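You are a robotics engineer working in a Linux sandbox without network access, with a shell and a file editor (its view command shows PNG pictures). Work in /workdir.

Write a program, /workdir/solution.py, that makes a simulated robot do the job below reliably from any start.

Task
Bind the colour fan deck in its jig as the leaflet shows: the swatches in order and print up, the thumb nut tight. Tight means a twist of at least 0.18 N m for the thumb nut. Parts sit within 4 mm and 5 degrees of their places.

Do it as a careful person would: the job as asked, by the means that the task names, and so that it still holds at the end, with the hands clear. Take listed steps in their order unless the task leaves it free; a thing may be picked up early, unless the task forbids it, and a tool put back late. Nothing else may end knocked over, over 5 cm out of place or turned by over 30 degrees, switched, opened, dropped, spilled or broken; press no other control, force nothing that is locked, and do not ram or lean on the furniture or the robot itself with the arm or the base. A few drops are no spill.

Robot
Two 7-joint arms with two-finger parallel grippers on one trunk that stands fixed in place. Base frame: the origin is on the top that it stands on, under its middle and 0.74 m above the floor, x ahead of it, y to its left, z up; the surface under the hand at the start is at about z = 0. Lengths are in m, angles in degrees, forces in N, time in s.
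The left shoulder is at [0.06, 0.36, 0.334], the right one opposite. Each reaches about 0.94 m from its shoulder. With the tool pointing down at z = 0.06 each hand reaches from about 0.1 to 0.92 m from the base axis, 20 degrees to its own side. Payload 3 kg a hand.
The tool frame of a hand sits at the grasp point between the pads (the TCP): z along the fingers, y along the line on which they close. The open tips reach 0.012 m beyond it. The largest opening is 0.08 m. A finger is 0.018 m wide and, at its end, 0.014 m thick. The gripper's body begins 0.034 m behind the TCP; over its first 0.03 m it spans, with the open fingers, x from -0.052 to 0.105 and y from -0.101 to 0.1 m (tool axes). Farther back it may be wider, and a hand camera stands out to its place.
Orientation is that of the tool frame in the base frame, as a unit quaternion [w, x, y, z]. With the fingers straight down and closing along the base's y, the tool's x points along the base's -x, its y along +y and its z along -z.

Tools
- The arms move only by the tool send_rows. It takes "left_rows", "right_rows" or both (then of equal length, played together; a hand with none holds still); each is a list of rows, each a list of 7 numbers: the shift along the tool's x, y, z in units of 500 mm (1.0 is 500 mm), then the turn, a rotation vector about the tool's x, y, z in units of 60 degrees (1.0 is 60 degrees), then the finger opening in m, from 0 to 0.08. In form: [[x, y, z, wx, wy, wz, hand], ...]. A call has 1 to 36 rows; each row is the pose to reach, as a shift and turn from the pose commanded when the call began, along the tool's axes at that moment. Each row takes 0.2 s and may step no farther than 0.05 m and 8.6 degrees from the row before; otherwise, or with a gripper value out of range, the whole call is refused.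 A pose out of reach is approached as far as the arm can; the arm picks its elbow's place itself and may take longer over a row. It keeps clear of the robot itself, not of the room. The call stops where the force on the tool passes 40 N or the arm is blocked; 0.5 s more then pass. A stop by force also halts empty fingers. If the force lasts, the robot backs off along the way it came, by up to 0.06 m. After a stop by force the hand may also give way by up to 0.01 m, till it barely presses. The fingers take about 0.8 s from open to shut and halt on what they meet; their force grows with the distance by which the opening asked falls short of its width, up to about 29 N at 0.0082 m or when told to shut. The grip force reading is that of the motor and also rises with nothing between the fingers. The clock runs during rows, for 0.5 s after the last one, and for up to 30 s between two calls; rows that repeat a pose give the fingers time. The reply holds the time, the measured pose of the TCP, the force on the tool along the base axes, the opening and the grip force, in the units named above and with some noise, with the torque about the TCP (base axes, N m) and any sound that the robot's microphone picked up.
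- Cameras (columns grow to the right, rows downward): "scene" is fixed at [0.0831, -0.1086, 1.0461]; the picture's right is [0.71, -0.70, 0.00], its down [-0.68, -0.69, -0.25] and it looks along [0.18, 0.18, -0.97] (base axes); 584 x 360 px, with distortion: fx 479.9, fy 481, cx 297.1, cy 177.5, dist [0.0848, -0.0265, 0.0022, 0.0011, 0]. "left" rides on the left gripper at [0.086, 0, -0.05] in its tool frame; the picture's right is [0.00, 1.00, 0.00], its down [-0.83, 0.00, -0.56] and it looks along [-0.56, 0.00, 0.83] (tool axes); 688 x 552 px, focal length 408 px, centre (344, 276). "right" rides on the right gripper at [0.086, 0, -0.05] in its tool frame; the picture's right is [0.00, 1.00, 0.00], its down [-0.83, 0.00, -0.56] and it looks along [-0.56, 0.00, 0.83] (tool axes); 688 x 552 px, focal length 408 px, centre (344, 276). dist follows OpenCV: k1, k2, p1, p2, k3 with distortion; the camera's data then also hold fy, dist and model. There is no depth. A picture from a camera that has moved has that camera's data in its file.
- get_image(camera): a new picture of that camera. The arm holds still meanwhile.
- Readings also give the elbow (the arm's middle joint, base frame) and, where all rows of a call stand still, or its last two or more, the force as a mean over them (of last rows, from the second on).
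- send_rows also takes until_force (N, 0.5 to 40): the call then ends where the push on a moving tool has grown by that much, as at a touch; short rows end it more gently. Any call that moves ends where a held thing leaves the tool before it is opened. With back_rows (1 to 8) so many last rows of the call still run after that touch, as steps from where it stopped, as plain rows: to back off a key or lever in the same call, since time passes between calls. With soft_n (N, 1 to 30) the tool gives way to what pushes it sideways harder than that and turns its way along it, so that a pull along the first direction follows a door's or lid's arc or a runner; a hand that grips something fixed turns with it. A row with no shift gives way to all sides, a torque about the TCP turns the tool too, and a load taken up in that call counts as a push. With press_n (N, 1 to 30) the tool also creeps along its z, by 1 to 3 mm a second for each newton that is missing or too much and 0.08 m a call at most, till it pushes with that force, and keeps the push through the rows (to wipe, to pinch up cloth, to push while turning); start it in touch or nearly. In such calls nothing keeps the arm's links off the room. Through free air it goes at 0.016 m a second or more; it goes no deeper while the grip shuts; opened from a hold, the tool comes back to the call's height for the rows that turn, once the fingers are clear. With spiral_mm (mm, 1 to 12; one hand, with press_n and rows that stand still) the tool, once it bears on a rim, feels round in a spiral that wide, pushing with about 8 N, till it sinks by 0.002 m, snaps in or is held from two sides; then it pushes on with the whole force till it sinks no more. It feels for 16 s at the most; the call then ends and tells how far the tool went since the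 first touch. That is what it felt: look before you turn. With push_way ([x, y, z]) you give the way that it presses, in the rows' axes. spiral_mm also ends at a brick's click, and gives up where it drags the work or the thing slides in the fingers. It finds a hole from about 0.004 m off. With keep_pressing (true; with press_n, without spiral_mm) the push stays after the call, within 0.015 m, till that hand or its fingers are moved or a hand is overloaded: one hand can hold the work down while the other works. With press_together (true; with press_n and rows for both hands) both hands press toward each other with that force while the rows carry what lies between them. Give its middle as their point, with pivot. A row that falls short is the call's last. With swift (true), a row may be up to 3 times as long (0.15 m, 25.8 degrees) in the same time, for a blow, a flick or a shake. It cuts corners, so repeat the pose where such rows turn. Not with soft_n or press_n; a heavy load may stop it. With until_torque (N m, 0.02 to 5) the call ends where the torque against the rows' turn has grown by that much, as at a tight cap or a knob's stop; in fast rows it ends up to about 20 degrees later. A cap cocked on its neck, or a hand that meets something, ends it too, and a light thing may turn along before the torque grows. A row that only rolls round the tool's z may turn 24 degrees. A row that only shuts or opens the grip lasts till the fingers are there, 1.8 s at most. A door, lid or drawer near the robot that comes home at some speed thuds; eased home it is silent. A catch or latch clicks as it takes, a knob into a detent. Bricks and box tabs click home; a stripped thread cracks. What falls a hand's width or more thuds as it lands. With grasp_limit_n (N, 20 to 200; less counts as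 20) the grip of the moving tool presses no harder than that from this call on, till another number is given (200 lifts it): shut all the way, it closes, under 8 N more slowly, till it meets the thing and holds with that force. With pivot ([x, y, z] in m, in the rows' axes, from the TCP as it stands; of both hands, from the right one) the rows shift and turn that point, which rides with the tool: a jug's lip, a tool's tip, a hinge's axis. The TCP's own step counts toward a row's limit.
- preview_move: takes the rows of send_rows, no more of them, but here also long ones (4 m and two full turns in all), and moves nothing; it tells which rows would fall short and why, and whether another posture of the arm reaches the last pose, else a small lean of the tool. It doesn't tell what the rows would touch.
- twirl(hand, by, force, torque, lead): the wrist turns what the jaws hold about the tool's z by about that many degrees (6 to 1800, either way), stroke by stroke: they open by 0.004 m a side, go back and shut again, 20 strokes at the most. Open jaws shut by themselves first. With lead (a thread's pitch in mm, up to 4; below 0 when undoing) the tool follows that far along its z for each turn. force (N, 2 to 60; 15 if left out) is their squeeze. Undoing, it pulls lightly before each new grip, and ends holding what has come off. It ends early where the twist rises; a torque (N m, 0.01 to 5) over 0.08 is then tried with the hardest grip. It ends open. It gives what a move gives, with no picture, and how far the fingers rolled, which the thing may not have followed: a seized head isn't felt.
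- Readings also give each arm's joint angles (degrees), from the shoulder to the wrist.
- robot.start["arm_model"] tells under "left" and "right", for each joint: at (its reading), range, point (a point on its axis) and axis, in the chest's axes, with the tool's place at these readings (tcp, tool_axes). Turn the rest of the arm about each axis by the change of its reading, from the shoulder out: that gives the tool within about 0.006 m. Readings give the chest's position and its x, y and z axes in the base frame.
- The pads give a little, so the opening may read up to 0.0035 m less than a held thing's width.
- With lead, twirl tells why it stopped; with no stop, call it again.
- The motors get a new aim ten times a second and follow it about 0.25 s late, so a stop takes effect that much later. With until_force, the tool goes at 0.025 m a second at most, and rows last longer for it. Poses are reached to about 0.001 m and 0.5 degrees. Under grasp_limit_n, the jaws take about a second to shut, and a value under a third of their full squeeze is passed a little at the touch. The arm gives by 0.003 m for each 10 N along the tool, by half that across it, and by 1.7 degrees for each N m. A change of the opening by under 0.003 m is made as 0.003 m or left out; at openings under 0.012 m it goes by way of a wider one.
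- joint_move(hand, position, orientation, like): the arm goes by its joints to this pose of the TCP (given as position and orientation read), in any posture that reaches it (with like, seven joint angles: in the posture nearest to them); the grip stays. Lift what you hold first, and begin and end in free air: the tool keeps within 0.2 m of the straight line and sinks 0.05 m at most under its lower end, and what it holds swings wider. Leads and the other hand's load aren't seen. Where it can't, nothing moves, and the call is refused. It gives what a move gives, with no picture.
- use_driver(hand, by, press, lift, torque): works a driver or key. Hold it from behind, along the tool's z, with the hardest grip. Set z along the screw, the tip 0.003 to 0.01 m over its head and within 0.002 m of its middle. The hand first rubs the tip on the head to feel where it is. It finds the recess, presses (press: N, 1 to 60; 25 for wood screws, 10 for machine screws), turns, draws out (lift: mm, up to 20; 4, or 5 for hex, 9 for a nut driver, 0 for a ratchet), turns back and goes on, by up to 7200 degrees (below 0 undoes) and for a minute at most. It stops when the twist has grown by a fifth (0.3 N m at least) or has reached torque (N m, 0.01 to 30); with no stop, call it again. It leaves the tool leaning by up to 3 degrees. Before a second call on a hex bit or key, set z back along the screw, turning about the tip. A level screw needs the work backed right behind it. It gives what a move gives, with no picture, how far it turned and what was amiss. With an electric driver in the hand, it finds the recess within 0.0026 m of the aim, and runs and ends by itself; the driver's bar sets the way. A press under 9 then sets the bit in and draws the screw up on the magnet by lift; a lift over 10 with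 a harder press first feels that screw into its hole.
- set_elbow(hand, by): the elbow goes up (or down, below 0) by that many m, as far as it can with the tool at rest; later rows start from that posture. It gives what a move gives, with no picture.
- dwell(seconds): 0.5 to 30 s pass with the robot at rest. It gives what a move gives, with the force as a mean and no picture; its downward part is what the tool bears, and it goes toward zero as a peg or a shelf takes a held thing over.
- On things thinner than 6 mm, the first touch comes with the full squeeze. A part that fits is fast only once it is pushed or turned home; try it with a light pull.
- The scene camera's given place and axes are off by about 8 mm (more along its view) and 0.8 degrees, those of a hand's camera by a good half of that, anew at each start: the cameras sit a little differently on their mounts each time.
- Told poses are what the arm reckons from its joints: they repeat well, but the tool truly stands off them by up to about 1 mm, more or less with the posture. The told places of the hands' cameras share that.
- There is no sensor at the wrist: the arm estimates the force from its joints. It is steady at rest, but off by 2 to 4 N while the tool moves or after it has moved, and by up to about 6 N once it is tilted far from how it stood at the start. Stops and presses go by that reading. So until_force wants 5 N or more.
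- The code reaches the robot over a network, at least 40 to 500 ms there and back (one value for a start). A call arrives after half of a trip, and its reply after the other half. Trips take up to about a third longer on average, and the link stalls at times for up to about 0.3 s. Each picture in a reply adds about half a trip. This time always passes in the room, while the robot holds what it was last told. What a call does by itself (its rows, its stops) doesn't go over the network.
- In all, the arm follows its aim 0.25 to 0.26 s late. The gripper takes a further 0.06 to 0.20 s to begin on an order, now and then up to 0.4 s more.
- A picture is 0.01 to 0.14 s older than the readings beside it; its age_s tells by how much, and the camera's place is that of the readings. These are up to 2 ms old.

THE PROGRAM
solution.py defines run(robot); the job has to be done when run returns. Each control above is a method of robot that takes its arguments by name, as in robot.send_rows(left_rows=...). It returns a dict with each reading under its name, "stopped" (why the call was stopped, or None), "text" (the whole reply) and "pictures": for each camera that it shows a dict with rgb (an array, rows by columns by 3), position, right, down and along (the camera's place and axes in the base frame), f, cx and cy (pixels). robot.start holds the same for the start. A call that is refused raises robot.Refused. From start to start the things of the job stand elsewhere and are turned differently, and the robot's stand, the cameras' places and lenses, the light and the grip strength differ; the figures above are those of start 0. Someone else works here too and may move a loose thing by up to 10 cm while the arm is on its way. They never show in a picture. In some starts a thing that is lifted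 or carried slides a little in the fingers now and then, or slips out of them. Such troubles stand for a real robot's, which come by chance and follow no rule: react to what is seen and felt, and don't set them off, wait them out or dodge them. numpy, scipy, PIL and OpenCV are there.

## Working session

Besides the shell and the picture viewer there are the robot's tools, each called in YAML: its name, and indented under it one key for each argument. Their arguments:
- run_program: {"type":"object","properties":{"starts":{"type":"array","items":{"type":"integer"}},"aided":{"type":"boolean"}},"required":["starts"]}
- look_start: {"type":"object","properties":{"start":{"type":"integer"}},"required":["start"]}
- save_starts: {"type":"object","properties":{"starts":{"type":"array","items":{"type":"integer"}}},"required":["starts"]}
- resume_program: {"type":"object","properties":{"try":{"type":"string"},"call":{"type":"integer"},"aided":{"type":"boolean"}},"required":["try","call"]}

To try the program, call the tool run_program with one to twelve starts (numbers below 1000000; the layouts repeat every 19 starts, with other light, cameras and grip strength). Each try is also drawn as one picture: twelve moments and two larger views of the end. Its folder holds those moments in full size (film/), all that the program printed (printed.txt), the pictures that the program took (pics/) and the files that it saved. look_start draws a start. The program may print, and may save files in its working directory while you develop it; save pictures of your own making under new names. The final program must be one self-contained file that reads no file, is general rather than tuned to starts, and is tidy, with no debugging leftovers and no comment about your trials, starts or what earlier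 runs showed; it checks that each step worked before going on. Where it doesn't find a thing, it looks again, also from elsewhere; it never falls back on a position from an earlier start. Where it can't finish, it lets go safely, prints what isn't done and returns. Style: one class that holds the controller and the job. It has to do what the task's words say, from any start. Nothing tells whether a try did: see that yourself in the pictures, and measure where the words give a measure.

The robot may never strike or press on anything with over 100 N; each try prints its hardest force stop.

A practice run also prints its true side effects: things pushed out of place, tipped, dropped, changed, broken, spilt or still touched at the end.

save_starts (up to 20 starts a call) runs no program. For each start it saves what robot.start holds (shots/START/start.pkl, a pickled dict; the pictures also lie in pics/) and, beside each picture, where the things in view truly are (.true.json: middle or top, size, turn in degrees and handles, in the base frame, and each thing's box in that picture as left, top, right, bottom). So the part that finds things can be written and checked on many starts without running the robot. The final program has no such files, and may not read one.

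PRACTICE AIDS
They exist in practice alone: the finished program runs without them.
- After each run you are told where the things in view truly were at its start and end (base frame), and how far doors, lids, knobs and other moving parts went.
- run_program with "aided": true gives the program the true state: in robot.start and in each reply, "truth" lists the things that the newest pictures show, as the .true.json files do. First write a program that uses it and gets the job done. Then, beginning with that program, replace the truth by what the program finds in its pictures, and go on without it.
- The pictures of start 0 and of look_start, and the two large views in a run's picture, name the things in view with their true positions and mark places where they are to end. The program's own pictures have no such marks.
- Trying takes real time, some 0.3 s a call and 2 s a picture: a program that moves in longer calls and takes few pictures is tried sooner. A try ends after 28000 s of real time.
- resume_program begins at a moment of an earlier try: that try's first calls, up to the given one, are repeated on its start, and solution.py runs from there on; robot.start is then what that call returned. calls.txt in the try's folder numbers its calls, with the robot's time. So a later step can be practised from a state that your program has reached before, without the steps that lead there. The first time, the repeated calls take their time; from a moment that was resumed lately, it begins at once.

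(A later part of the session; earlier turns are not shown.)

```bash
cd /workdir; sed -n 420,860p dev/main.py
```

```text
    def camera(self, view):
        return view.told @ self.mount_error[view.hand]

    def project(self, view, points, camera=None):
        local = carry(inv(self.camera(view) if camera is None else camera), points)
        return local[..., :2] / np.maximum(local[..., 2:], 0.005) * view.focal + view.centre

    @staticmethod
    def sample(image, pixels):
        values = cv2.remap(image, np.float32(pixels).reshape(len(pixels), -1, 2), None, cv2.INTER_LINEAR)
        return values.reshape(pixels.shape[:-1] + image.shape[2:])

    def blot(self, mask, view, points, border=7):
        """Clears the mask where the body with these corners is seen."""
        pixels = np.clip(self.project(view, points), -9000, 9000)
        hull = cv2.convexHull(np.int32(pixels.round()))
        cv2.fillConvexPoly(mask, hull, 0)
        cv2.polylines(mask, [hull], True, 0, border)

    def look(self, hand):
        """Takes a picture, balanced so that the table has the colour WOOD."""
        picture = self.robot.get_image(camera=hand)["pictures"][hand]
        told = self.told_camera(picture)
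        view = SimpleNamespace(hand=hand, told=told, tool=told @ inv(self.mount[hand]), focal=picture["f"],
                               centre=np.array([picture["cx"], picture["cy"]]), rgb=np.float32(picture["rgb"]),
                               opening=self.reading[hand + "_opening"])
        view.clear = np.zeros(view.rgb.shape[:2], np.float32)
        view.clear[5:-5, 5:-5] = 1
        for side in (-1, 1):
            finger = [(x, side * (view.opening / 2 + y), z) for x in (-0.0105, 0.0105)
                      for y, z in ((0, 0.008), (0.015, 0.008), (0, -0.034), (0.03, -0.034))]
            self.blot(view.clear, view, carry(view.tool, finger))
        if self.gain[hand] is None:
            seen = view.rgb[::4, ::4].reshape(-1, 3)
            wood = WOOD
            for tolerance in (0.06, 0.03, 0.02):
                wood = np.median(seen[hue_gap(seen, wood) < tolerance], 0)
            self.gain[hand] = np.float32(WOOD / wood)
        view.rgb *= self.gain[hand]
        return view

    def look_at(self, hand, point, distance, yaws=(0,), leans=(-34,)):
        """Takes a picture of a point from whichever of the given sides is easiest."""
        poses = [downward((0, 0, 0), yaw, lean) for lean in leans for yaw in yaws]
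        poses = [frame(point - carry(pose @ self.mount[hand], (0, -0.1 * distance, distance))) @ pose
                 for pose in poses]
        self.go_above(hand, poses, poses)
        if self.held[hand] is None:
            self.opening[hand] = 0.08
        self.move(hand, self.aim[hand])
        return self.look(hand)

    def top_view(self, view, z, step, box=WORKSPACE):
        """The picture laid onto a level plane: colours, where they are valid, and the points."""
        x, y = np.meshgrid(np.arange(*box[:2], step), np.arange(*box[2:], step), indexing="ij")
        points = np.stack([x, y, np.full_like(x, z)], -1)
        pixels = self.project(view, points)
        valid = self.sample(view.clear, pixels) > 0.99
        crop = (ndimage.find_objects(np.uint8(valid)) or [np.s_[:2, :2]])[0]
        return self.sample(cv2.GaussianBlur(view.rgb, (0, 0), 0.8), pixels[crop]), valid[crop], points[crop]

    # ----------------------------------------------------------------- fitting poses

    @staticmethod
    def corners(thing):
        if thing.shape == "jig":
            return np.array(list(product(JIG_BOX[:2], JIG_BOX[2:], (0, JIG_BED_TOP))))
        if thing.shape in RINGS:
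            rim = spokes(8) * RINGS[thing.shape][1]
            return np.r_[rim, rim - (0, 0, THICKNESS[thing.shape])]
        return np.array(list(product((NEAR_END, FAR_END), (-HALF_WIDTH, HALF_WIDTH), (-THICKNESS["strip"], 0))))

    @staticmethod
    def outline(shape, eye):
        """A shape as seen from the eye: edge points, directions out of its face, points on the face."""
        def rectangle(box, top, bottom, out):
            for axis, end in product((0, 1), (0, 1)):
                normal = np.eye(3)[axis] * (2 * end - 1)
                first, last = box[2 - 2 * axis:4 - 2 * axis]
                points = np.empty((int(np.clip((last - first) / 0.002, 6, 32)), 3))
                points[:, axis] = box[2 * axis + end]
                points[:, 1 - axis] = np.linspace(first + 0.002, last - 0.002, len(points))
                points[:, 2] = bottom if (eye - points[0])[axis] * normal[axis] > 0 else top
                yield points, np.tile(out * normal, (len(points), 1))

        def circle(middle, radius, out, count):
            return middle + radius * spokes(count), out * spokes(count)

        if shape == "jig":
            edges = [circle((x, y, SCREW_TOP), SCREW_RADIUS, -1, 12) for x, y in JIG_SCREWS]
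            edges += rectangle(JIG_LABEL, JIG_BASE_TOP, JIG_BASE_TOP, -1)
            face = patch((-0.068, 0.068, -0.034, 0.034), JIG_BASE_TOP, 30, 2)
        elif shape in RINGS:
            inner, outer = RINGS[shape]
            edges = [circle(0, inner, -1, 32), circle(0, outer, 1, 32)]
            face = spokes(24) * (inner + outer) / 2
        else:
            edges = list(rectangle(PLATE, 0, -THICKNESS[shape], 1))
            face = patch((NEAR_END + 0.004, FAR_END - 0.004, -0.016, 0.016), 0, 24, 5)
        return np.concatenate([edge[0] for edge in edges]), np.concatenate([edge[1] for edge in edges]), face

    def visible(self, thing, view):
        """Where in the picture nothing known stands before the thing."""
        mask = view.clear.copy()
        held = self.held[view.hand]
        if held is not None and held is not thing:
            self.blot(mask, view, carry(view.tool @ held.in_hand, self.corners(held)))
        if thing.shape == "jig":
            for part in self.parts:
                if part is not held and part.pose is not None and (part.done or part.shape == "cover"):
                    self.blot(mask, view, carry(part.pose, self.corners(part)))
        elif thing.done and thing.shape != "cover":
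            post = carry(self.parts[0].pose, POST_CORNERS)
            self.blot(mask, view, np.maximum(post, (-1, -1, thing.pose[2, 3])), 1)
        return mask

    def find_edges(self, thing, pose, view, mask, reach):
        """Looks across each expected edge for the place where the face's colour ends."""
        points, outward, face = self.outline(thing.shape, (inv(pose) @ self.camera(view))[:3, 3])
        face = self.project(view, carry(pose, face))
        face = face[self.sample(mask, face) > 0.99]
        pixels = self.project(view, carry(pose, points))
        shown = self.sample(mask, pixels) > 0.99
        if len(face) < 4 or not shown.any():
            return None
        points, outward, pixels = points[shown], outward[shown], pixels[shown]
        along = self.project(view, carry(pose, points + 1e-4 * np.cross(outward, (0, 0, 1)))) - pixels
        along /= norm(along, axis=1, keepdims=True)
        across = along[:, ::-1] * (1, -1)
        out = self.project(view, carry(pose, points + 1e-4 * outward)) - pixels
        across *= np.sign((out * across).sum(1, keepdims=True))

        colours = self.sample(view.rgb, face)
        if thing.shape == "strip":
            colours = colours[hue_gap(colours, thing.colour) < 0.6 * hue_gap(WOOD, thing.colour)]
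            if len(colours) < 4:
                return None
        colour = np.median(colours, 0)
        offsets = np.arange(-reach - 5, reach + 5.1, 0.5)
        lines = pixels[:, None] + across[:, None] * offsets[:, None]
        change = np.mean([self.sample(view.rgb, lines + side * along[:, None]) for side in (-1.5, 0, 1.5)], 0) - colour
        if thing.shape == "strip":
            # Shading changes only the brightness, so the side faces count with the top.
            change -= 0.85 * (change @ colour)[..., None] * colour / (colour @ colour)
        change = norm(change, axis=2)
        slope = 2 * ndimage.gaussian_filter1d(change, 2, axis=1, order=1)
        peaks = (slope >= np.roll(slope, 1, 1)) & (slope > np.roll(slope, -1, 1)) & (abs(offsets) <= reach)
        merit = peaks * (self.sample(mask, lines) > 0.99) * slope / (1 + (np.roll(change, 7, 1) / 20) ** 2)
        merit /= 1 + (offsets / (1.5 * reach)) ** 2
        best, rows = np.clip(merit.argmax(1), 1, len(offsets) - 2), np.arange(len(points))
        before, peak, after = (slope[rows, best + k] for k in (-1, 0, 1))
        offset = offsets[best] + 0.25 * (before - after) / np.minimum(before - 2 * peak + after, -1e-6)
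        found = merit[rows, best] > 1.2
        return SimpleNamespace(view=view, points=points[found], across=across[found], expected=len(points),
                               pixels=(pixels + across * offset[:, None])[found])

    def misfit(self, edges, pose, camera=None):
        """How many pixels each found edge lies from where the pose puts it."""
        return ((self.project(edges.view, carry(pose, edges.points), camera) - edges.pixels) * edges.across).sum(1)

    def fit(self, thing, guess, views, spread, reaches=(12, 6, 3)):
        """Fits a thing's edges to pictures. Returns its pose and the share of edges that agree."""
        masks = [self.visible(thing, view) for view in views]
        change = np.zeros(6)

        def errors(trial):
            pose = guess @ nudge(trial)
            return np.concatenate([self.misfit(edges, pose) for edges in found] + [trial / spread])

        for reach in reaches:
            found = [self.find_edges(thing, guess @ nudge(change), view, mask, reach)
                     for view, mask in zip(views, masks)]
            found = [edges for edges in found if edges is not None]
            if sum(len(edges.points) for edges in found) < 16:
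                return guess, 0.0
            change = self.minimise(errors, change, reach / 5)
        agreeing = (abs(errors(change)[:-6]) < 1.2).sum()
        return guess @ nudge(change), agreeing / sum(edges.expected for edges in found)

    @staticmethod
    def minimise(errors, values, scale):
        """Least squares that discounts stray edges; the last errors are one prior for each value."""
        def loss(squares):
            rho = np.array([np.log1p(squares), 1 / (1 + squares), np.zeros_like(squares)])
            rho[0, -len(values):], rho[1, -len(values):] = squares[-len(values):], 1
            return rho

        return least_squares(errors, values, loss=loss, f_scale=scale, max_nfev=20, ftol=1e-4).x

    def calibrate(self, hand):
        """Finds how the camera really sits on the hand, by circling over a swatch on its ribs."""
        swatches = [part for part in self.parts[1:9] if part.pose is not None]
        foot = self.arm[hand]["point"][0, :2]
        swatches.sort(key=lambda part: abs(norm(self.middle(part)[:2] - foot) - 0.52)
                      + abs(self.middle(part)[0] - 0.32))
        for part in swatches[:4]:
            stations = [downward(self.middle(part) + (0, y, z), yaw) for y, z, yaw in
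                        ((0, 0.2, 0), (0, 0.095, -80), (0.05, 0.095, 0), (-0.05, 0.095, 0), (0, 0.095, 80))]
            try:
                self.go_above(hand, stations[2:3], stations[:1])
            except Setback:
                continue
            views = []
            for station in stations:
                if self.in_reach(hand, station):
                    self.move(hand, station, rest=2)
                    views.append(self.look(hand))
            if len(views) >= 4 and self.fit_mount(part, views):
                return
            self.mount_error[hand] = np.eye(4)
        raise Setback(f"the {hand} camera could not be calibrated")

    def fit_mount(self, part, views):
        """Fits the camera's seat and a level swatch together. Returns whether the pictures agree."""
        guess = self.fit(part, self.spot(part, views[0])[0], views[:1], FLAT)[0]
        guess = frame((*guess[:2, 3], SWATCH_TOP), yaw_of(guess))
        values, spread = np.zeros(12), (4, 4, 4, 0.5, 0.5, 0.5, 30, 30, 0.05, 0.02, 0.02, 20)

        def errors(trial):
            mount, pose = nudge(trial[:6]), guess @ nudge(trial[6:])
            return np.concatenate([self.misfit(edges, pose, edges.view.told @ mount) for edges in found]
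                                  + [trial / spread])

        for reach in (36, 18, 8, 3):
            found = [self.find_edges(part, guess @ nudge(values[6:]), view, view.clear, reach) for view in views]
            found = [edges for edges in found if edges is not None]
            values = self.minimise(errors, values, reach / 5)
            self.mount_error[views[0].hand] = nudge(values[:6])
        return (abs(errors(values)) < 1.2).sum() > 78 * len(views)

    # ---------------------------------------------------------------- finding things

    @staticmethod
    def middle(part):
        return carry(part.pose, (MIDDLE if part.shape in ("strip", "cover") else 0, 0, 0))

    @staticmethod
    def likeness(thing, rgb):
        """From 1 where a colour is the thing's to 0 where it is not."""
        light = rgb.sum(-1) / sum(thing.colour)
        off = hue_gap(rgb, thing.colour)
        if thing.shape == "jig":
            return np.clip((1.35 - light) / 0.3, 0, 1) * np.clip((0.08 - off) / 0.03, 0, 1)
        if thing.shape == "cover":
            return np.clip((1.6 - light) / 0.4, 0, 1) * np.clip((0.075 - off) / 0.04, 0, 1)
        rivals = [WOOD, JIG_COLOUR] + [colour for _, _, colour in PARTS[1:10] if colour != thing.colour]
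        rival = np.min([hue_gap(rgb, colour) for colour in rivals], 0)
        return np.clip(0.5 + (rival - off) / 0.04, 0, 1) * np.clip((light - 0.4) / 0.15, 0, 1)

    @staticmethod
    def match(evidence, points, step, pattern, radius, yaws):
        """Slides and turns a pattern over a map; returns the best pose and its score, 1 at most."""
        axis = np.arange(-int(radius / step), int(radius / step) + 1) * step
        x, y = np.meshgrid(axis, axis, indexing="ij")
        best = (np.eye(4), -np.inf)
        for yaw in yaws:
            cos, sin = np.cos(np.radians(yaw)), np.sin(np.radians(yaw))
            kernel = np.float32(pattern(x * cos + y * sin, y * cos - x * sin))
            scores = cv2.filter2D(np.float32(evidence), -1, kernel / abs(kernel).sum(),
                                  borderType=cv2.BORDER_CONSTANT)
            if scores.max() > best[1]:
                best = (frame(points[np.unravel_index(scores.argmax(), scores.shape)], yaw), scores.max())
        return best

    def colours(self, view, pose, points, mask=None):
        """The colours seen at those of a thing's points that are in view."""
        pixels = self.project(view, carry(pose, points))
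        return self.sample(view.rgb, pixels)[self.sample(view.clear if mask is None else mask, pixels) > 0.99]

    def lettering(self, view, pose, mask=None):
        """The contrast where a plate in this pose has its lettering."""
        seen = self.colours(view, pose, patch(PRINT_BOX, 0, 30, 30), mask)
        if len(seen) < 150:
            return np.nan
        dark, light = np.percentile(seen.mean(1), (8, 92))
        return (light - dark) / (light + 1)

    def right_way_round(self, part, pose, views):
        """Of a plate's pose and the one turned end for end, the one with the hole or post in place."""
        trials = (pose, pose @ frame((2 * MIDDLE, 0, 0), 180))

        def evidence(trial, view):
            if part.shape == "cover":
                mask = view.clear.copy()
                for either in trials:
                    self.blot(mask, view, carry(either, POST_CORNERS))
                return np.nan_to_num(self.lettering(view, trial, mask) - 0.35)
            hole, around = (self.colours(view, trial, spokes(16) * radius) for radius in (0.0022, 0.009))
            if len(around) < 16:
                return 0.0
            face = np.median(around, 0)
            return np.percentile(norm(hole - face, axis=1), 25) - np.percentile(norm(around - face, axis=1), 85)

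        return max(trials, key=lambda trial: sum(evidence(trial, view) for view in views))

    def spot(self, thing, view, box=WORKSPACE):
        """The likeliest rough pose of a plate or the jig in one picture, and a score up to 1."""
        is_jig = thing.shape == "jig"
        rgb, valid, points = self.top_view(view, JIG_BASE_TOP if is_jig else JIG_BED_TOP, 0.003, box)
        shape = JIG_BOX if is_jig else (NEAR_END - MIDDLE, FAR_END - MIDDLE, -HALF_WIDTH, HALF_WIDTH)
        evidence = (2 * ndimage.grey_closing(self.likeness(thing, rgb), 3) - 1) * valid
        pose, score = self.match(evidence, points, 0.003,
                                 lambda x, y: 2.0 * within(x, y, shape) - within(x, y, shape, 0.011),
                                 0.11 if is_jig else 0.082, range(-90, 90, 5))
        if not is_jig:
            return pose @ frame((-MIDDLE, 0, 0)), score

        def fittings(x, y):
            screws = sum(np.hypot(x - a, y - b) < SCREW_RADIUS for a, b in JIG_SCREWS)
            bright, rim = 3.0 * screws + within(x, y, JIG_LABEL), within(x, y, JIG_BOX) & (abs(x) > 0.066)
            return bright - rim * bright.sum() / rim.sum()

        rgb, valid, points = self.top_view(view, JIG_BASE_TOP, 0.001, self.around(pose[:3, 3], 0.11))
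        yaws = [yaw_of(pose) + half + turn for half in (0, 180) for turn in range(-8, 9)]
        pose = self.match(np.minimum(rgb[..., 2], 160) * valid, points, 0.001, fittings, 0.094, yaws)[0]
        return raised(pose, -JIG_BASE_TOP), score

    @staticmethod
    def around(point, radius):
        return point[0] - radius, point[0] + radius, point[1] - radius, point[1] + radius

    def spot_rings(self, part, view, z, box=WORKSPACE):
        """Rough poses of what looks like this ring, with scores: a dark hole in an even, round face."""
        inner, outer = RINGS[part.shape]
        rgb, valid, points = self.top_view(view, z, 0.001, box)
        light = np.log(rgb.mean(-1) + 10)
        pit = ndimage.gaussian_filter(light, 5) - ndimage.gaussian_filter(light, 2)
        pits = (pit == ndimage.maximum_filter(pit, 9)) & (pit > 0.08) & (ndimage.minimum_filter(valid, 15) > 0)
        found = []
        for point in points[pits & (points[..., 0] < self.free_up_to(points[..., 1]) + 0.04)]:
            hole, face, inside, outside = (self.sample(view.rgb, self.project(view, point + spokes(24) * radius))
                                           for radius in (inner / 3, (inner + outer) / 2, outer - 0.002, outer + 0.003))
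            colour = np.median(face, 0)
            depth = 1 - hole.mean() / (np.percentile(face.mean(1), 15) + 1)
            uneven = np.percentile(norm(np.r_[face, inside] - colour, axis=1), 80) / norm(colour + 1)
            rim = np.percentile(hue_gap(outside, colour) + 0.15 * (1 - outside.mean(1) / colour.mean()).clip(0), 25)
            # Glare on the metal washes its hue out.
            strange = (colour.max() < 240) * hue_gap(colour, part.colour) / (hue_gap(colour, WOOD) + 0.01)
            score = np.clip([depth / 0.4, rim / 0.04, 1.5 - uneven / 0.3, 2 - strange], 0, 1).prod()
            if score > 0.5:
                pose, share = self.fit(part, frame(point), [view], (3, 3, 1, 0.1, 0.1, 0.01), (4, 2))
                if score * share > 0.5:
                    found.append((pose, score * share))
        return found

    def sightings(self, thing, views):
        """Poses where the pictures show the thing, the most credible first."""
        found = []
        for view in views:
            if thing.shape in RINGS:
                found += self.spot_rings(thing, view, THICKNESS[thing.shape] + 0.002)
                found += self.spot_rings(thing, view, self.seat(thing)[2, 3], self.around(self.jig.pose[:3, 3], 0.08))
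                continue
            pose, score = self.spot(thing, view)
            if score < 0.35:
                continue
            if thing.shape == "jig":
                pose, share = self.fit(thing, pose, [view], FIXED, (3, 2))
            else:
                pose, share = self.fit(thing, pose, [view], FLAT, (8, 4, 3))
                pose = self.right_way_round(thing, pose, [view])
            found.append((pose, score * (0.5 + share)))
        if thing.shape in RINGS:
            found = [(pose, score + 0.3 * sum(other for at, other in found if gap(pose, at)[0] < 0.008))
                     for pose, score in found]
        poses = []
        for pose, score in sorted(found, key=lambda item: -item[1]):
            if all(gap(pose, kept)[0] > 0.015 for kept in poses):
                poses.append(pose)
        return poses

    def survey(self, shift=0.0):
        """Pictures of the whole table from above."""
        stations = (("right", 0.24, -0.08), ("right", 0.40, -0.36), ("right", 0.42, -0.10),
                    ("left", 0.24, 0.18), ("left", 0.42, 0.16), ("left", 0.36, 0.52))
        return [self.look_at(hand, np.array([x - shift, y + shift, 0]), 0.46) for hand, x, y in stations]

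    def note_places(self, views):
        """Notes where the jig and the plates are."""
        for thing in [self.jig] + [part for part in self.parts if part.shape not in RINGS]:
            thing.pose = next(iter(self.sightings(thing, views)), None)

    def map_clutter(self, views):
        """Maps the heights up to which something foreign to the job may stand, and the leaflets' foot."""
        x, y = np.meshgrid(np.arange(*WORKSPACE[:2], CELL), np.arange(*WORKSPACE[2:], CELL), indexing="ij")
        levels = np.arange(0.02, 0.121, 0.01)
        taken, seen = np.ones((len(levels), *x.shape), bool), np.zeros((len(levels), *x.shape), bool)
        for view in views:
            foreign = np.float32(hue_gap(cv2.GaussianBlur(view.rgb, (0, 0), 1.5), WOOD) > 0.06)
            for thing in [self.jig] + self.parts:
                if thing.pose is not None:
                    self.blot(foreign, view, carry(thing.pose, self.corners(thing)))
            foreign = ndimage.grey_closing(ndimage.grey_opening(foreign, 7), 9)
            for level, z in enumerate(levels):
                pixels = self.project(view, np.stack([x, y, np.full_like(x, z)], -1))
                valid = self.sample(view.clear, pixels) > 0.99
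                taken[level] &= ~valid | (self.sample(foreign, pixels) > 0.5)
                seen[level] |= valid
        self.clutter = ndimage.maximum_filter(((taken & seen) * levels[:, None, None]).max(0), 3)
        bulky = ndimage.grey_opening((taken[0] & (x > 0.44)).astype(int), 11) > 0
        self.frontier = ndimage.minimum_filter1d(np.where(bulky, x, 0.64).min(0), 25) - 0.015

    def nearest_hand(self, point):
        """The hand to which a point is handiest."""
        return min(HANDS, key=lambda hand: abs(norm(point[:2] - self.arm[hand]["point"][0, :2]) - 0.52))

    def measure(self, part, guess, views):
        """The part's pose from close pictures, or None where they do not show it near the guess."""
        if part.shape in RINGS:
            found = [item for view in views
                     for item in self.spot_rings(part, view, guess[2, 3], self.around(guess[:3, 3], 0.13))]
            if not found:
                return None
            start = max(found, key=lambda item: item[1] - 5 * gap(item[0], guess)[0])[0]
            pose, share = self.fit(part, start, views, (10, 10, 6, 2, 2, 0.1), (8, 6, 4, 3))
            return pose if share > 0.5 else None
        start, score = self.spot(part, views[-1], self.around(guess[:3, 3], 0.22))
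        if score < 0.3:
            return None
        pose, share = self.fit(part, start, views, LOOSE, (16, 8, 4, 3))
        for roll, pitch in ((12, 0), (-12, 0), (0, 12), (0, -12)):
            if share < 0.85:
                tilted = start @ frame((MIDDLE, 0, 0), 0, pitch, roll) @ frame((-MIDDLE, 0, 0))
                pose, share = max((pose, share), self.fit(part, tilted, views, LOOSE, (24, 12, 6, 3)),
                                  key=lambda result: result[1])
        return self.right_way_round(part, pose, views) if share > 0.5 else None

    def inspect(self, part, guess):
        """Looks closely from two sides at where the part is thought to be. Returns whether it is there."""
        point = carry(guess, (0 if part.shape in RINGS else MIDDLE, 0, 0))
        point[2] = min(point[2], 0.03)
        hand = self.nearest_hand(point)
        views = [self.look_at(hand, point, 0.23, (yaw, 0.5 * yaw), (-5, -15)) for yaw in (-70, 70)]
        pose = self.measure(part, guess, views)
        if pose is not None:
            part.pose, part.view = pose, views[-1]
        return pose is not None

    def search(self, part):
        """Finds a part anew: where it was, around there, then all over the table."""
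```

```bash
cd /workdir; sed -n 860,1400p dev/main.py
```

```text
        """Finds a part anew: where it was, around there, then all over the table."""
        def looks():
            if part.pose is not None:
                point = self.middle(part) * (1, 1, 0)
                yield [self.look_at(self.nearest_hand(point), point, 0.38, (0, -40, 40), (-34, -20))]
            yield self.survey(0.03)
            yield self.survey(-0.04)

        for views in looks():
            if any(self.inspect(part, guess) for guess in self.sightings(part, views)[:3]):
                return
        part.pose = None
        raise Setback(f"the {part.name} is nowhere to be seen")

    # -------------------------------------------------------------- choosing a grasp

    def seat(self, part, hand=None):
        """Where the part belongs, as that hand has seen the jig."""
        top = JIG_BED_TOP + sum(THICKNESS[shape] for _, shape, _ in PARTS[:self.rank(part) + 1])
        return self.jig_seen_by.get(hand, self.jig.pose) @ frame((*self.post, top))

    @staticmethod
    def rank(part):
        return [name for name, _, _ in PARTS].index(part.name)

    @staticmethod
    def on_ribs(part):
        return part.shape == "strip" and tilt_of(part.pose) < 2 and abs(part.pose[2, 3] - SWATCH_TOP) < 0.0025

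    def on_post(self, part):
        x, y, z = (inv(self.jig.pose) @ part.pose)[:3, 3]
        return (part.shape != "cover" and norm((x, y) - self.post) < 0.005
                and z - THICKNESS[part.shape] < POST_TOP - 0.001)

    def in_place(self, part, hand=None):
        """Whether the part's measured pose is the one it should end in."""
        off = inv(self.seat(part, hand)) @ part.pose
        turned = 0 if part.shape in RINGS else abs(yaw_of(off))
        return norm(off[:2, 3]) < 0.003 and abs(off[2, 3]) < 0.0038 and max(tilt_of(off), turned) < 3.5

    @staticmethod
    def over(pose, grasp):
        """The tool pose that holds a part at carrying height over the given pose."""
        return raised(pose @ grasp, CARRY_HEIGHT - pose[2, 3] + FAR_END * max(-pose[2, 0], 0))

    def grasps(self, part):
        """Ways to take the part: tool pose in its frame, cost, and whether it can be fitted so."""
        def height(lean, below):
            tip = FINGERTIP * np.cos(np.radians(lean)) + 0.007 * abs(np.sin(np.radians(lean)))
            return tip - THICKNESS[part.shape] - below

        if part.shape == "cover":
            return [(downward((0, 0, POST_LENGTH - 0.007), yaw, lean),
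                     abs(lean) / 15 + 0.3 * abs(np.sin(np.radians(yaw))), True)
                    for yaw in range(0, 360, 30) for lean in (0, -20, -40)]
        if part.shape in RINGS:
            return [(downward((0, 0, height(lean, -0.0015)), yaw, lean), abs(lean) / 12, lean == 0)
                    for yaw in range(0, 360, 15) for lean in (0, -18, -32)]
        on_ribs = self.on_ribs(part)
        return [(downward((along, 0, height(lean, 0.003 if on_ribs else -0.0006)), yaw, lean),
                 abs(lean) / (12 if on_ribs else 6) + abs(along - 0.038) / 0.02, yaw == 0)
                for yaw in (0, 180) for along in (0.03, 0.038, 0.047, 0.056, 0.065) for lean in (0, -10, -20, 10)]

    def heights(self, points, part):
        """How high the known things other than this part stand at these places."""
        cells = np.int32(((points[:, :2] - WORKSPACE[::2]) / CELL).round())
        heights = [self.clutter[tuple(np.clip(cells, 0, np.subtract(self.clutter.shape, 1)).T)]]
        x, y, _ = carry(inv(self.jig.pose), points).T
        heights += [JIG_BASE_TOP * within(x, y, JIG_BOX), JIG_BED_TOP * within(x, y, JIG_BED)]
        heights += [top * (np.hypot(x - a, y - b) < 0.008) for a, b, top in JIG_PINS]
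        for thing in self.parts:
            if thing is part or thing.pose is None:
                continue
            x, y, _ = carry(inv(frame(thing.pose[:3, 3], yaw_of(thing.pose))), points).T
            top = thing.pose[2, 3] + x * thing.pose[2, 0]
            if thing.shape in RINGS:
                heights.append(top * (np.hypot(x, y) < RINGS[thing.shape][1] + 0.002))
            else:
                heights.append(top * within(x, y, PLATE))
            if thing.shape == "cover":
                heights.append((top + POST_LENGTH) * (np.hypot(x, y) < 0.009))
        return np.max(heights, 0)

    def crowding(self, part, tool):
        """A cost for how far the open hand in this pose reaches into the things around."""
        body = np.r_[patch((-0.018, 0.018, -0.1, 0.1), -0.034, 5, 21), patch((-0.052, 0.04, -0.1, 0.1), -0.045, 9, 21),
                     patch((0.07, 0.105, -0.018, 0.018), -0.036, 5, 5)]
        half = (GRIP_WIDTH[part.shape] + SPARE_OPENING[part.shape]) / 2
        finger = np.r_[patch((-0.008, 0.008, half, half + 0.013), FINGERTIP, 4, 4),
                       patch((-0.01, 0.01, half, half + 0.024), -0.015, 4, 5)]
        cost = 0.0
        for points, room, scale in ((body, 0.005, 0.1), (np.r_[finger, finger * (1, -1, 1)], -0.001, 0.004)):
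            points = carry(tool, points)
            cost += np.sqrt(np.maximum(self.heights(points, part) + room - points[:, 2], 0).sum() / scale)
        return cost

    def roughness(self, part, tool):
        """A cost for edges in the picture where the fingertips are to come down."""
        if part.shape == "cover" or part.view is None:
            return 0.0
        half, cost = GRIP_WIDTH[part.shape] / 2, 0.0
        for side in (-1, 1):
            points = carry(tool, patch((-0.012, 0.012, side * (half + 0.005), side * (half + 0.022)), FINGERTIP, 13, 9))
            points[:, 2] = max(self.middle(part)[2] - THICKNESS[part.shape], BOARD_TOP)
            pixels = self.project(part.view, points).reshape(13, 9, 2)
            light = np.log(self.sample(part.view.rgb, pixels) + 10)
            steps = np.hypot(*np.gradient(light, axis=(0, 1))).max(2)
            steps *= ndimage.minimum_filter(self.sample(part.view.clear, pixels), 3) > 0.99
            cost += np.maximum(steps - 0.05, 0).mean() / 0.008
        return cost

    def free_slots(self, part):
        """Poses in which the part can lie where a strip has been taken off a board."""
        slots = [slot for slot in self.slots
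                 if self.heights(carry(slot, patch(PLATE, 0, 12, 5)), part).max() < BOARD_TOP]
        if part.shape in RINGS:
            return [frame((*carry(slot, (MIDDLE, 0, 0))[:2], BOARD_TOP + THICKNESS[part.shape])) for slot in slots]
        return slots + [slot @ frame((2 * MIDDLE, 0, 0), 180) for slot in slots]

    def choose_grasp(self, part, refused):
        """The best hand and grasp, and a place to set the part down first where it needs a new grasp."""
        grasps, costs, direct = (np.array(column) for column in zip(*self.grasps(part)))
        costs = costs + [self.crowding(part, part.pose @ grasp) + self.roughness(part, part.pose @ grasp)
                         for grasp in grasps]

        def effort(hand, pose, which):
            result = np.full(len(grasps), np.inf)
            if which.any():
                result[which] = self.postures(hand, pose @ grasps[which],
                                              [self.over(pose, grasp) for grasp in grasps[which]])[1]
            return result

        def setting(hand, pose, which):
            result = effort(hand, pose, which)
            if part.shape in RINGS:
                leans = grasps[:, 2, 2].round(3)
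                result = np.array([result[leans == lean].min() for lean in leans])
            return result

        taking, fitting, options = {}, {}, []
        for hand in HANDS:
            taking[hand] = costs + effort(hand, part.pose, np.isfinite(costs))
            for failed_hand, failed in refused:
                alike = [gap(part.pose @ grasp, failed) for grasp in grasps]
                taking[hand] += [3 * (failed_hand == hand and off < 0.012 and turn < 17) for off, turn in alike]
            fitting[hand] = setting(hand, self.seat(part), direct)
            options.append((taking[hand] + fitting[hand] + 0.3 * (self.tool(hand)[2, 3] > 0.5), hand, None))
        if min(option[0].min() for option in options) > 6 and part.shape != "cover":
            for slot in self.free_slots(part):
                cramped = np.array([self.crowding(part, slot @ grasp) for grasp in grasps])
                onward = min((effort(hand, slot, direct) + fitting[hand] + cramped).min() for hand in HANDS)
                if onward < 5:
                    options += [(taking[hand] + setting(hand, slot, np.isfinite(taking[hand])) + onward + 5, hand, slot)
                                for hand in HANDS]
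        total, hand, slot = min(options, key=lambda option: option[0].min())
        if not np.isfinite(total.min()):
            raise Setback(f"no arm reaches the {part.name}")
        return hand, grasps[total.argmin()], slot

    # ---------------------------------------------------------------------- handling

    def grip(self, hand, part, grasp):
        """Comes down on the part, watching it on the way, and shuts the fingers on it."""
        self.opening[hand] = GRIP_WIDTH[part.shape] + SPARE_OPENING[part.shape]
        self.move(hand, self.aim[hand], rest=2)
        spread = (5, 5, 2, 0.5, 0.5, 0.01) if part.shape in RINGS else (5, 5, 3, 1.5, 1.5, 3)
        views = []
        for clearance in (0.03 if part.shape == "cover" else 0.02, 0.0, None):
            views.append(self.look(hand))
            pose, share = self.fit(part, part.pose, views[-1:], spread, (20, 10, 5, 3))
            if share < 0.5 or gap(pose, part.pose)[0] > 0.015:
                raise Setback(f"the {part.name} is no longer where it was")
            if len(views) > 1:
                together, agreeing = self.fit(part, part.pose, views, spread, (10, 5, 3))
                pose = together if agreeing > 0.8 * share else pose
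            part.pose = pose
            if clearance is None:
                break
            if not clearance:
                self.settle(hand, part.pose @ grasp @ frame((0, 0, -0.024 if part.shape == "cover" else -0.015)))
            goal = part.pose @ grasp @ frame((0, 0, -clearance))
            if not self.move(hand, goal, 0.005, until_force=8):
                if gap(goal, self.tool(hand))[0] > 0.004:
                    raise Setback(f"something is in the way beside the {part.name}")
                self.move(hand, raised(self.aim[hand], 0.0005))
        if gap(part.pose @ grasp, views[-1].tool)[0] > 0.005:
            raise Setback(f"the {part.name} has shifted under the hand")
        part.in_hand = inv(views[-1].tool) @ part.pose
        self.set_fingers(hand, 0.0)
        self.held[hand] = part
        self.check_hold(hand)

    def lift(self, hand):
        """Lifts the held part to carrying height; one that hangs on the post is levelled first."""
        part = self.held[hand]
        lying = frame(part.pose[:3, 3], yaw_of(part.pose))
        if self.on_post(part):
            self.move(hand, lying @ inv(part.in_hand), 0.003)
        elif self.on_ribs(part) and all(gap(lying, slot)[0] > 0.02 for slot in self.slots):
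            self.slots.append(lying)
        part.taken_from = part.pose
        self.move(hand, raised(self.aim[hand], 0.02), 0.005, rest=0)
        self.move(hand, self.over(part.pose, inv(part.in_hand)), 0.02, rest=0)

    def remeasure_in_hand(self, hand, view):
        """Updates how the held part sits between the fingers."""
        part = self.held[hand]
        spread = (2, 2, 0.5, 1, 1, 0.01) if part.shape in RINGS else (4, 4, 2, 2, 3, 3)
        results = []
        for reaches in ((12, 6, 3), (50, 25, 12, 6, 3)):
            results.append(self.fit(part, view.tool @ part.in_hand, [view], spread, reaches))
            if results[-1][1] > 0.9:
                break
        pose, share = max(results, key=lambda result: result[1])
        if share > 0.4:
            part.pose, part.in_hand = pose, inv(view.tool) @ pose
        return share > 0.4

    def remeasure_jig(self, views):
        """Updates where this hand finds the jig: each arm reckons its own place a little differently."""
        hand = views[0].hand
        guess = self.jig_seen_by.get(hand, self.jig.pose)
        pose, share = max((self.fit(self.jig, frame((*guess[:2, 3], 0), yaw_of(guess)), views, FIXED, reaches)
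                           for reaches in ((6, 3), (16, 8, 4, 3))), key=lambda result: result[1])
        if share > 0.55:
            self.jig.pose = self.jig_seen_by[hand] = pose
        return share > 0.55

    def bring_over(self, hand, place):
        """Carries the held part over a place. Returns the place, turned as suits the arm for a ring."""
        part = self.held[hand]
        grasp = inv(part.in_hand)
        places = [place @ frame(yaw=yaw) for yaw in (range(0, 360, 20) if part.shape in RINGS else (0,))]
        tools = [option @ grasp for option in places]
        # With the camera on the robot's side, the jig's label is in view.
        penalties = np.array([1 + tool[0, 0] for tool in tools])
        pick = self.go_above(hand, tools, [self.over(option, grasp) for option in places], penalties)
        self.move(hand, self.aim[hand])
        return places[pick]

    def set_down(self, hand, place):
        """Lays the held part down on a free place."""
        part = self.held[hand]
        place = self.bring_over(hand, place)
        self.remeasure_in_hand(hand, self.look(hand))
        if self.move(hand, raised(place, 0.02) @ inv(part.in_hand), 0.005, until_force=8):
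            self.move(hand, raised(place, -0.001) @ inv(part.in_hand), 0.002, until_force=6)
        self.let_go(hand)
        self.rise(hand)
        part.view = None

    def put_aside(self, hand):
        """Frees the hand: lays the held part where it was or on a board, or else right below."""
        part = self.held[hand]
        places = [part.taken_from] + self.free_slots(part)[:2]
        for place in places:
            if self.held[hand] and norm((place - self.seat(part))[:2, 3]) > 0.02:
                with suppress(Setback):
                    self.set_down(hand, place)
        if self.held[hand]:
            with suppress(Setback):
                self.move(hand, raised(self.aim[hand], min(0.13 - self.aim[hand][2, 3], 0)), until_force=10)
                self.move(hand, raised(self.aim[hand], -self.aim[hand][2, 3]), 0.004, until_force=6)
                self.let_go(hand)

    def line_up(self, hand, height, aside):
        """Holds the part with its underside at that height over its place; returns the tool's seated pose."""
        part = self.held[hand]
        for margin in (0.003, 0.0):
            view = self.look(hand)
            if not self.remeasure_in_hand(hand, view):
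                raise Setback(f"the {part.name} sits askew in the fingers")
            if not self.remeasure_jig([view]) and hand not in self.jig_seen_by and not margin:
                raise Setback("the jig is not in view")
            seat = self.seat(part, hand) @ frame(aside)
            if part.shape in RINGS:
                seat = frame(seat[:3, 3], yaw_of(part.pose))
            seated = seat @ inv(part.in_hand)
            self.settle(hand, raised(seated, height + margin + THICKNESS[part.shape] - seat[2, 3]))
        return seated

    def lower(self, hand):
        """Takes the held part down over the post and between the pins, as far as it goes unturned."""
        part = self.held[hand]
        stack = self.seat(part)[2, 3] - THICKNESS[part.shape]
        height = (JIG_PINS[-1][2] if part.shape == "cover" else POST_TOP) + 0.003
        for aside in np.r_[np.zeros((2, 3)), 0.0012 * spokes(6)]:
            seated = self.line_up(hand, height, aside)
            start = self.aim[hand]
            # The fingertips stop just short of the stack, the nut where the thread begins.
            tips = carry(seated, [(x, 0, FINGERTIP) for x in (-0.007, 0.007)])[:, 2].min()
            end = raised(seated, POST_TOP - THREAD_LEAD_IN - stack if part.shape == "nut"
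                         else max(stack + 0.0008 - tips, 0.0))
            entered = self.move(hand, raised(start, max(-0.009, end[2, 3] - start[2, 3])), 0.001, 0, until_force=6)
            if entered:
                self.move(hand, end, 0.003, until_force=9)
            self.remeasure_in_hand(hand, self.look(hand))
            short = part.pose[2, 3] - self.seat(part)[2, 3] - (end - seated)[2, 3]
            if short < 0.0025 and tilt_of(part.pose) < 6:
                return
            if entered and self.on_post(part):
                height = part.pose[2, 3] - THICKNESS[part.shape] + 0.003
            self.move(hand, raised(seated, height + 0.003 - stack), 0.003, rest=2)
        raise Setback(f"the {part.name} does not go down to its place")

    def twirl(self, hand, degrees, torque):
        """Turns the nut on, stroke by stroke. Returns whether its twist rose to that torque."""
        self.held[hand] = None
        self.reading = self.robot.twirl(hand=hand, by=degrees, force=20, torque=torque, lead=THREAD_PITCH)
        self.aim[hand], self.opening[hand] = self.tool(hand), self.reading[hand + "_opening"]
        return "rose to the torque" in (self.reading["stopped"] or "")

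    def tighten(self, hand):
        """Runs the nut down the thread until it bears on the collar and withstands the proof torque."""
        nut = self.held[hand]
        self.move(hand, raised(self.aim[hand], -0.002), 0.001, until_force=6)
        for _ in range(10):
            left = (nut.pose - self.seat(nut))[2, 3] * 1000
            self.twirl(hand, int(np.clip(360 * left / THREAD_PITCH, 240, 1080)), NUT_TORQUE)
            view = self.look(hand)
            nut.pose = self.fit(nut, view.tool @ nut.in_hand, [view], (1, 1, 3, 0.3, 0.3, 0.01), (20, 10, 5, 3))[0]
            self.settle(hand, downward(nut.pose[:3, 3] + (0, 0, 0.0005), yaw_of(self.aim[hand]) + 180))
            if (nut.pose - self.seat(nut))[2, 3] < 0.002 and self.twirl(hand, 30, PROOF_TORQUE):
                self.twirl(hand, 40, NUT_TORQUE)
                return
        raise Setback("the thumb nut does not get tight")

    def confirm(self, hand, part):
        """Draws the hand back and looks whether the part lies in its place."""
        self.move(hand, raised(self.aim[hand], 0.135 - self.aim[hand][2, 3]), 0.02, rest=2)
        views = [self.look(hand)]
        if part.shape == "cover":
            views.append(self.look_at(hand, self.jig.pose[:3, 3], 0.21, (0, -20, 20), (-15,)))
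        part.pose, part.done = self.seat(part, hand), True
        self.remeasure_jig(views)
        spread = (1, 1, 3, 0.3, 0.3, 0.01) if part.shape in RINGS else (1.5, 1.5, 0.3, 0.5, 0.3, 3)
        part.pose, share = self.fit(part, self.seat(part, hand), views, spread, (8, 4, 3))
        part.done = share > 0.4 and self.in_place(part, hand)
        if not part.done:
            raise Setback(f"the {part.name} does not lie in its place")

    # ---------------------------------------------------------------------- the job

    def prepare(self):
        """Finds the jig and the parts, and calibrates the cameras."""
        views = []
        for shift in (0.0, 0.04, -0.04):
            views += self.survey(shift)
            self.note_places(views)
            if self.jig.pose is not None:
                break
        else:
            raise Setback("the jig is nowhere to be seen")
        for hand in HANDS:
            self.calibrate(hand)
        self.note_places(views)
        self.map_clutter(views)
        for part in self.parts:
            if part.shape in RINGS:
                part.pose = next(iter(self.sightings(part, views)), None)
        point = self.jig.pose[:3, 3]
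        if not any(self.remeasure_jig([self.look_at(self.nearest_hand(point), point, 0.22, yaws, (-15, -25))])
                   for yaws in ((0, -20, 20), (-70, -45), (70, 45))):
            raise Setback("the jig cannot be measured")

    def fetch(self, part, failed):
        """Takes the part and fits it, or lays it down where it can be taken better."""
        hand, grasp, slot = self.choose_grasp(part, failed)
        failed.append((hand, part.pose @ grasp))
        self.go_above(hand, [part.pose @ grasp], [self.over(part.pose, grasp)])
        self.grip(hand, part, grasp)
        if part.shape != "nut" or not self.on_post(part):
            self.lift(hand)
            if slot is not None:
                self.set_down(hand, slot)
                return
            self.bring_over(hand, self.seat(part, hand))
            self.lower(hand)
        if part.shape == "nut":
            self.tighten(hand)
        else:
            self.let_go(hand)
        self.confirm(hand, part)

    def install(self, part):
        """Brings one part to its place, finding it anew after each setback."""
        failed, lost = [], part.pose is None
        for attempt in range(10):
            try:
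                needs_close_look = attempt or part.shape != "strip"
                if lost or (needs_close_look and not self.inspect(part, part.pose)):
                    self.search(part)
                part.done, lost = part.shape != "nut" and self.in_place(part), False
                if not part.done:
                    self.fetch(part, failed)
            except Setback as setback:
                if part.pose is None:
                    raise
                print(f"Trying again: {setback}.")
                self.free_hands()
                lost = True
            if part.done:
                return
        raise Setback(f"the {part.name} could not be fitted")

    def free_hands(self):
        for hand in HANDS:
            if self.held[hand]:
                self.put_aside(hand)
            elif self.opening[hand] == 0:
                self.set_fingers(hand, min(self.reading[hand + "_opening"] + 0.012, 0.08))
            self.rise(hand)

    def run(self):
        try:
            self.prepare()
            for part in self.parts:
                if not part.done:
                    self.install(part)
                if part.shape == "cover":
                    self.post = (self.post + (inv(self.jig.pose) @ part.pose)[:2, 3]) / 2
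            print("The fan deck is bound.")
        except (Setback, self.robot.Refused) as trouble:
            print(f"Stopped: {trouble}. Not done:", ", ".join(part.name for part in self.parts if not part.done))
        self.free_hands()
        for hand in HANDS:
            with suppress(Setback):
                self.park(hand)


def run(robot):
    FanDeckBinder(robot).run()
```

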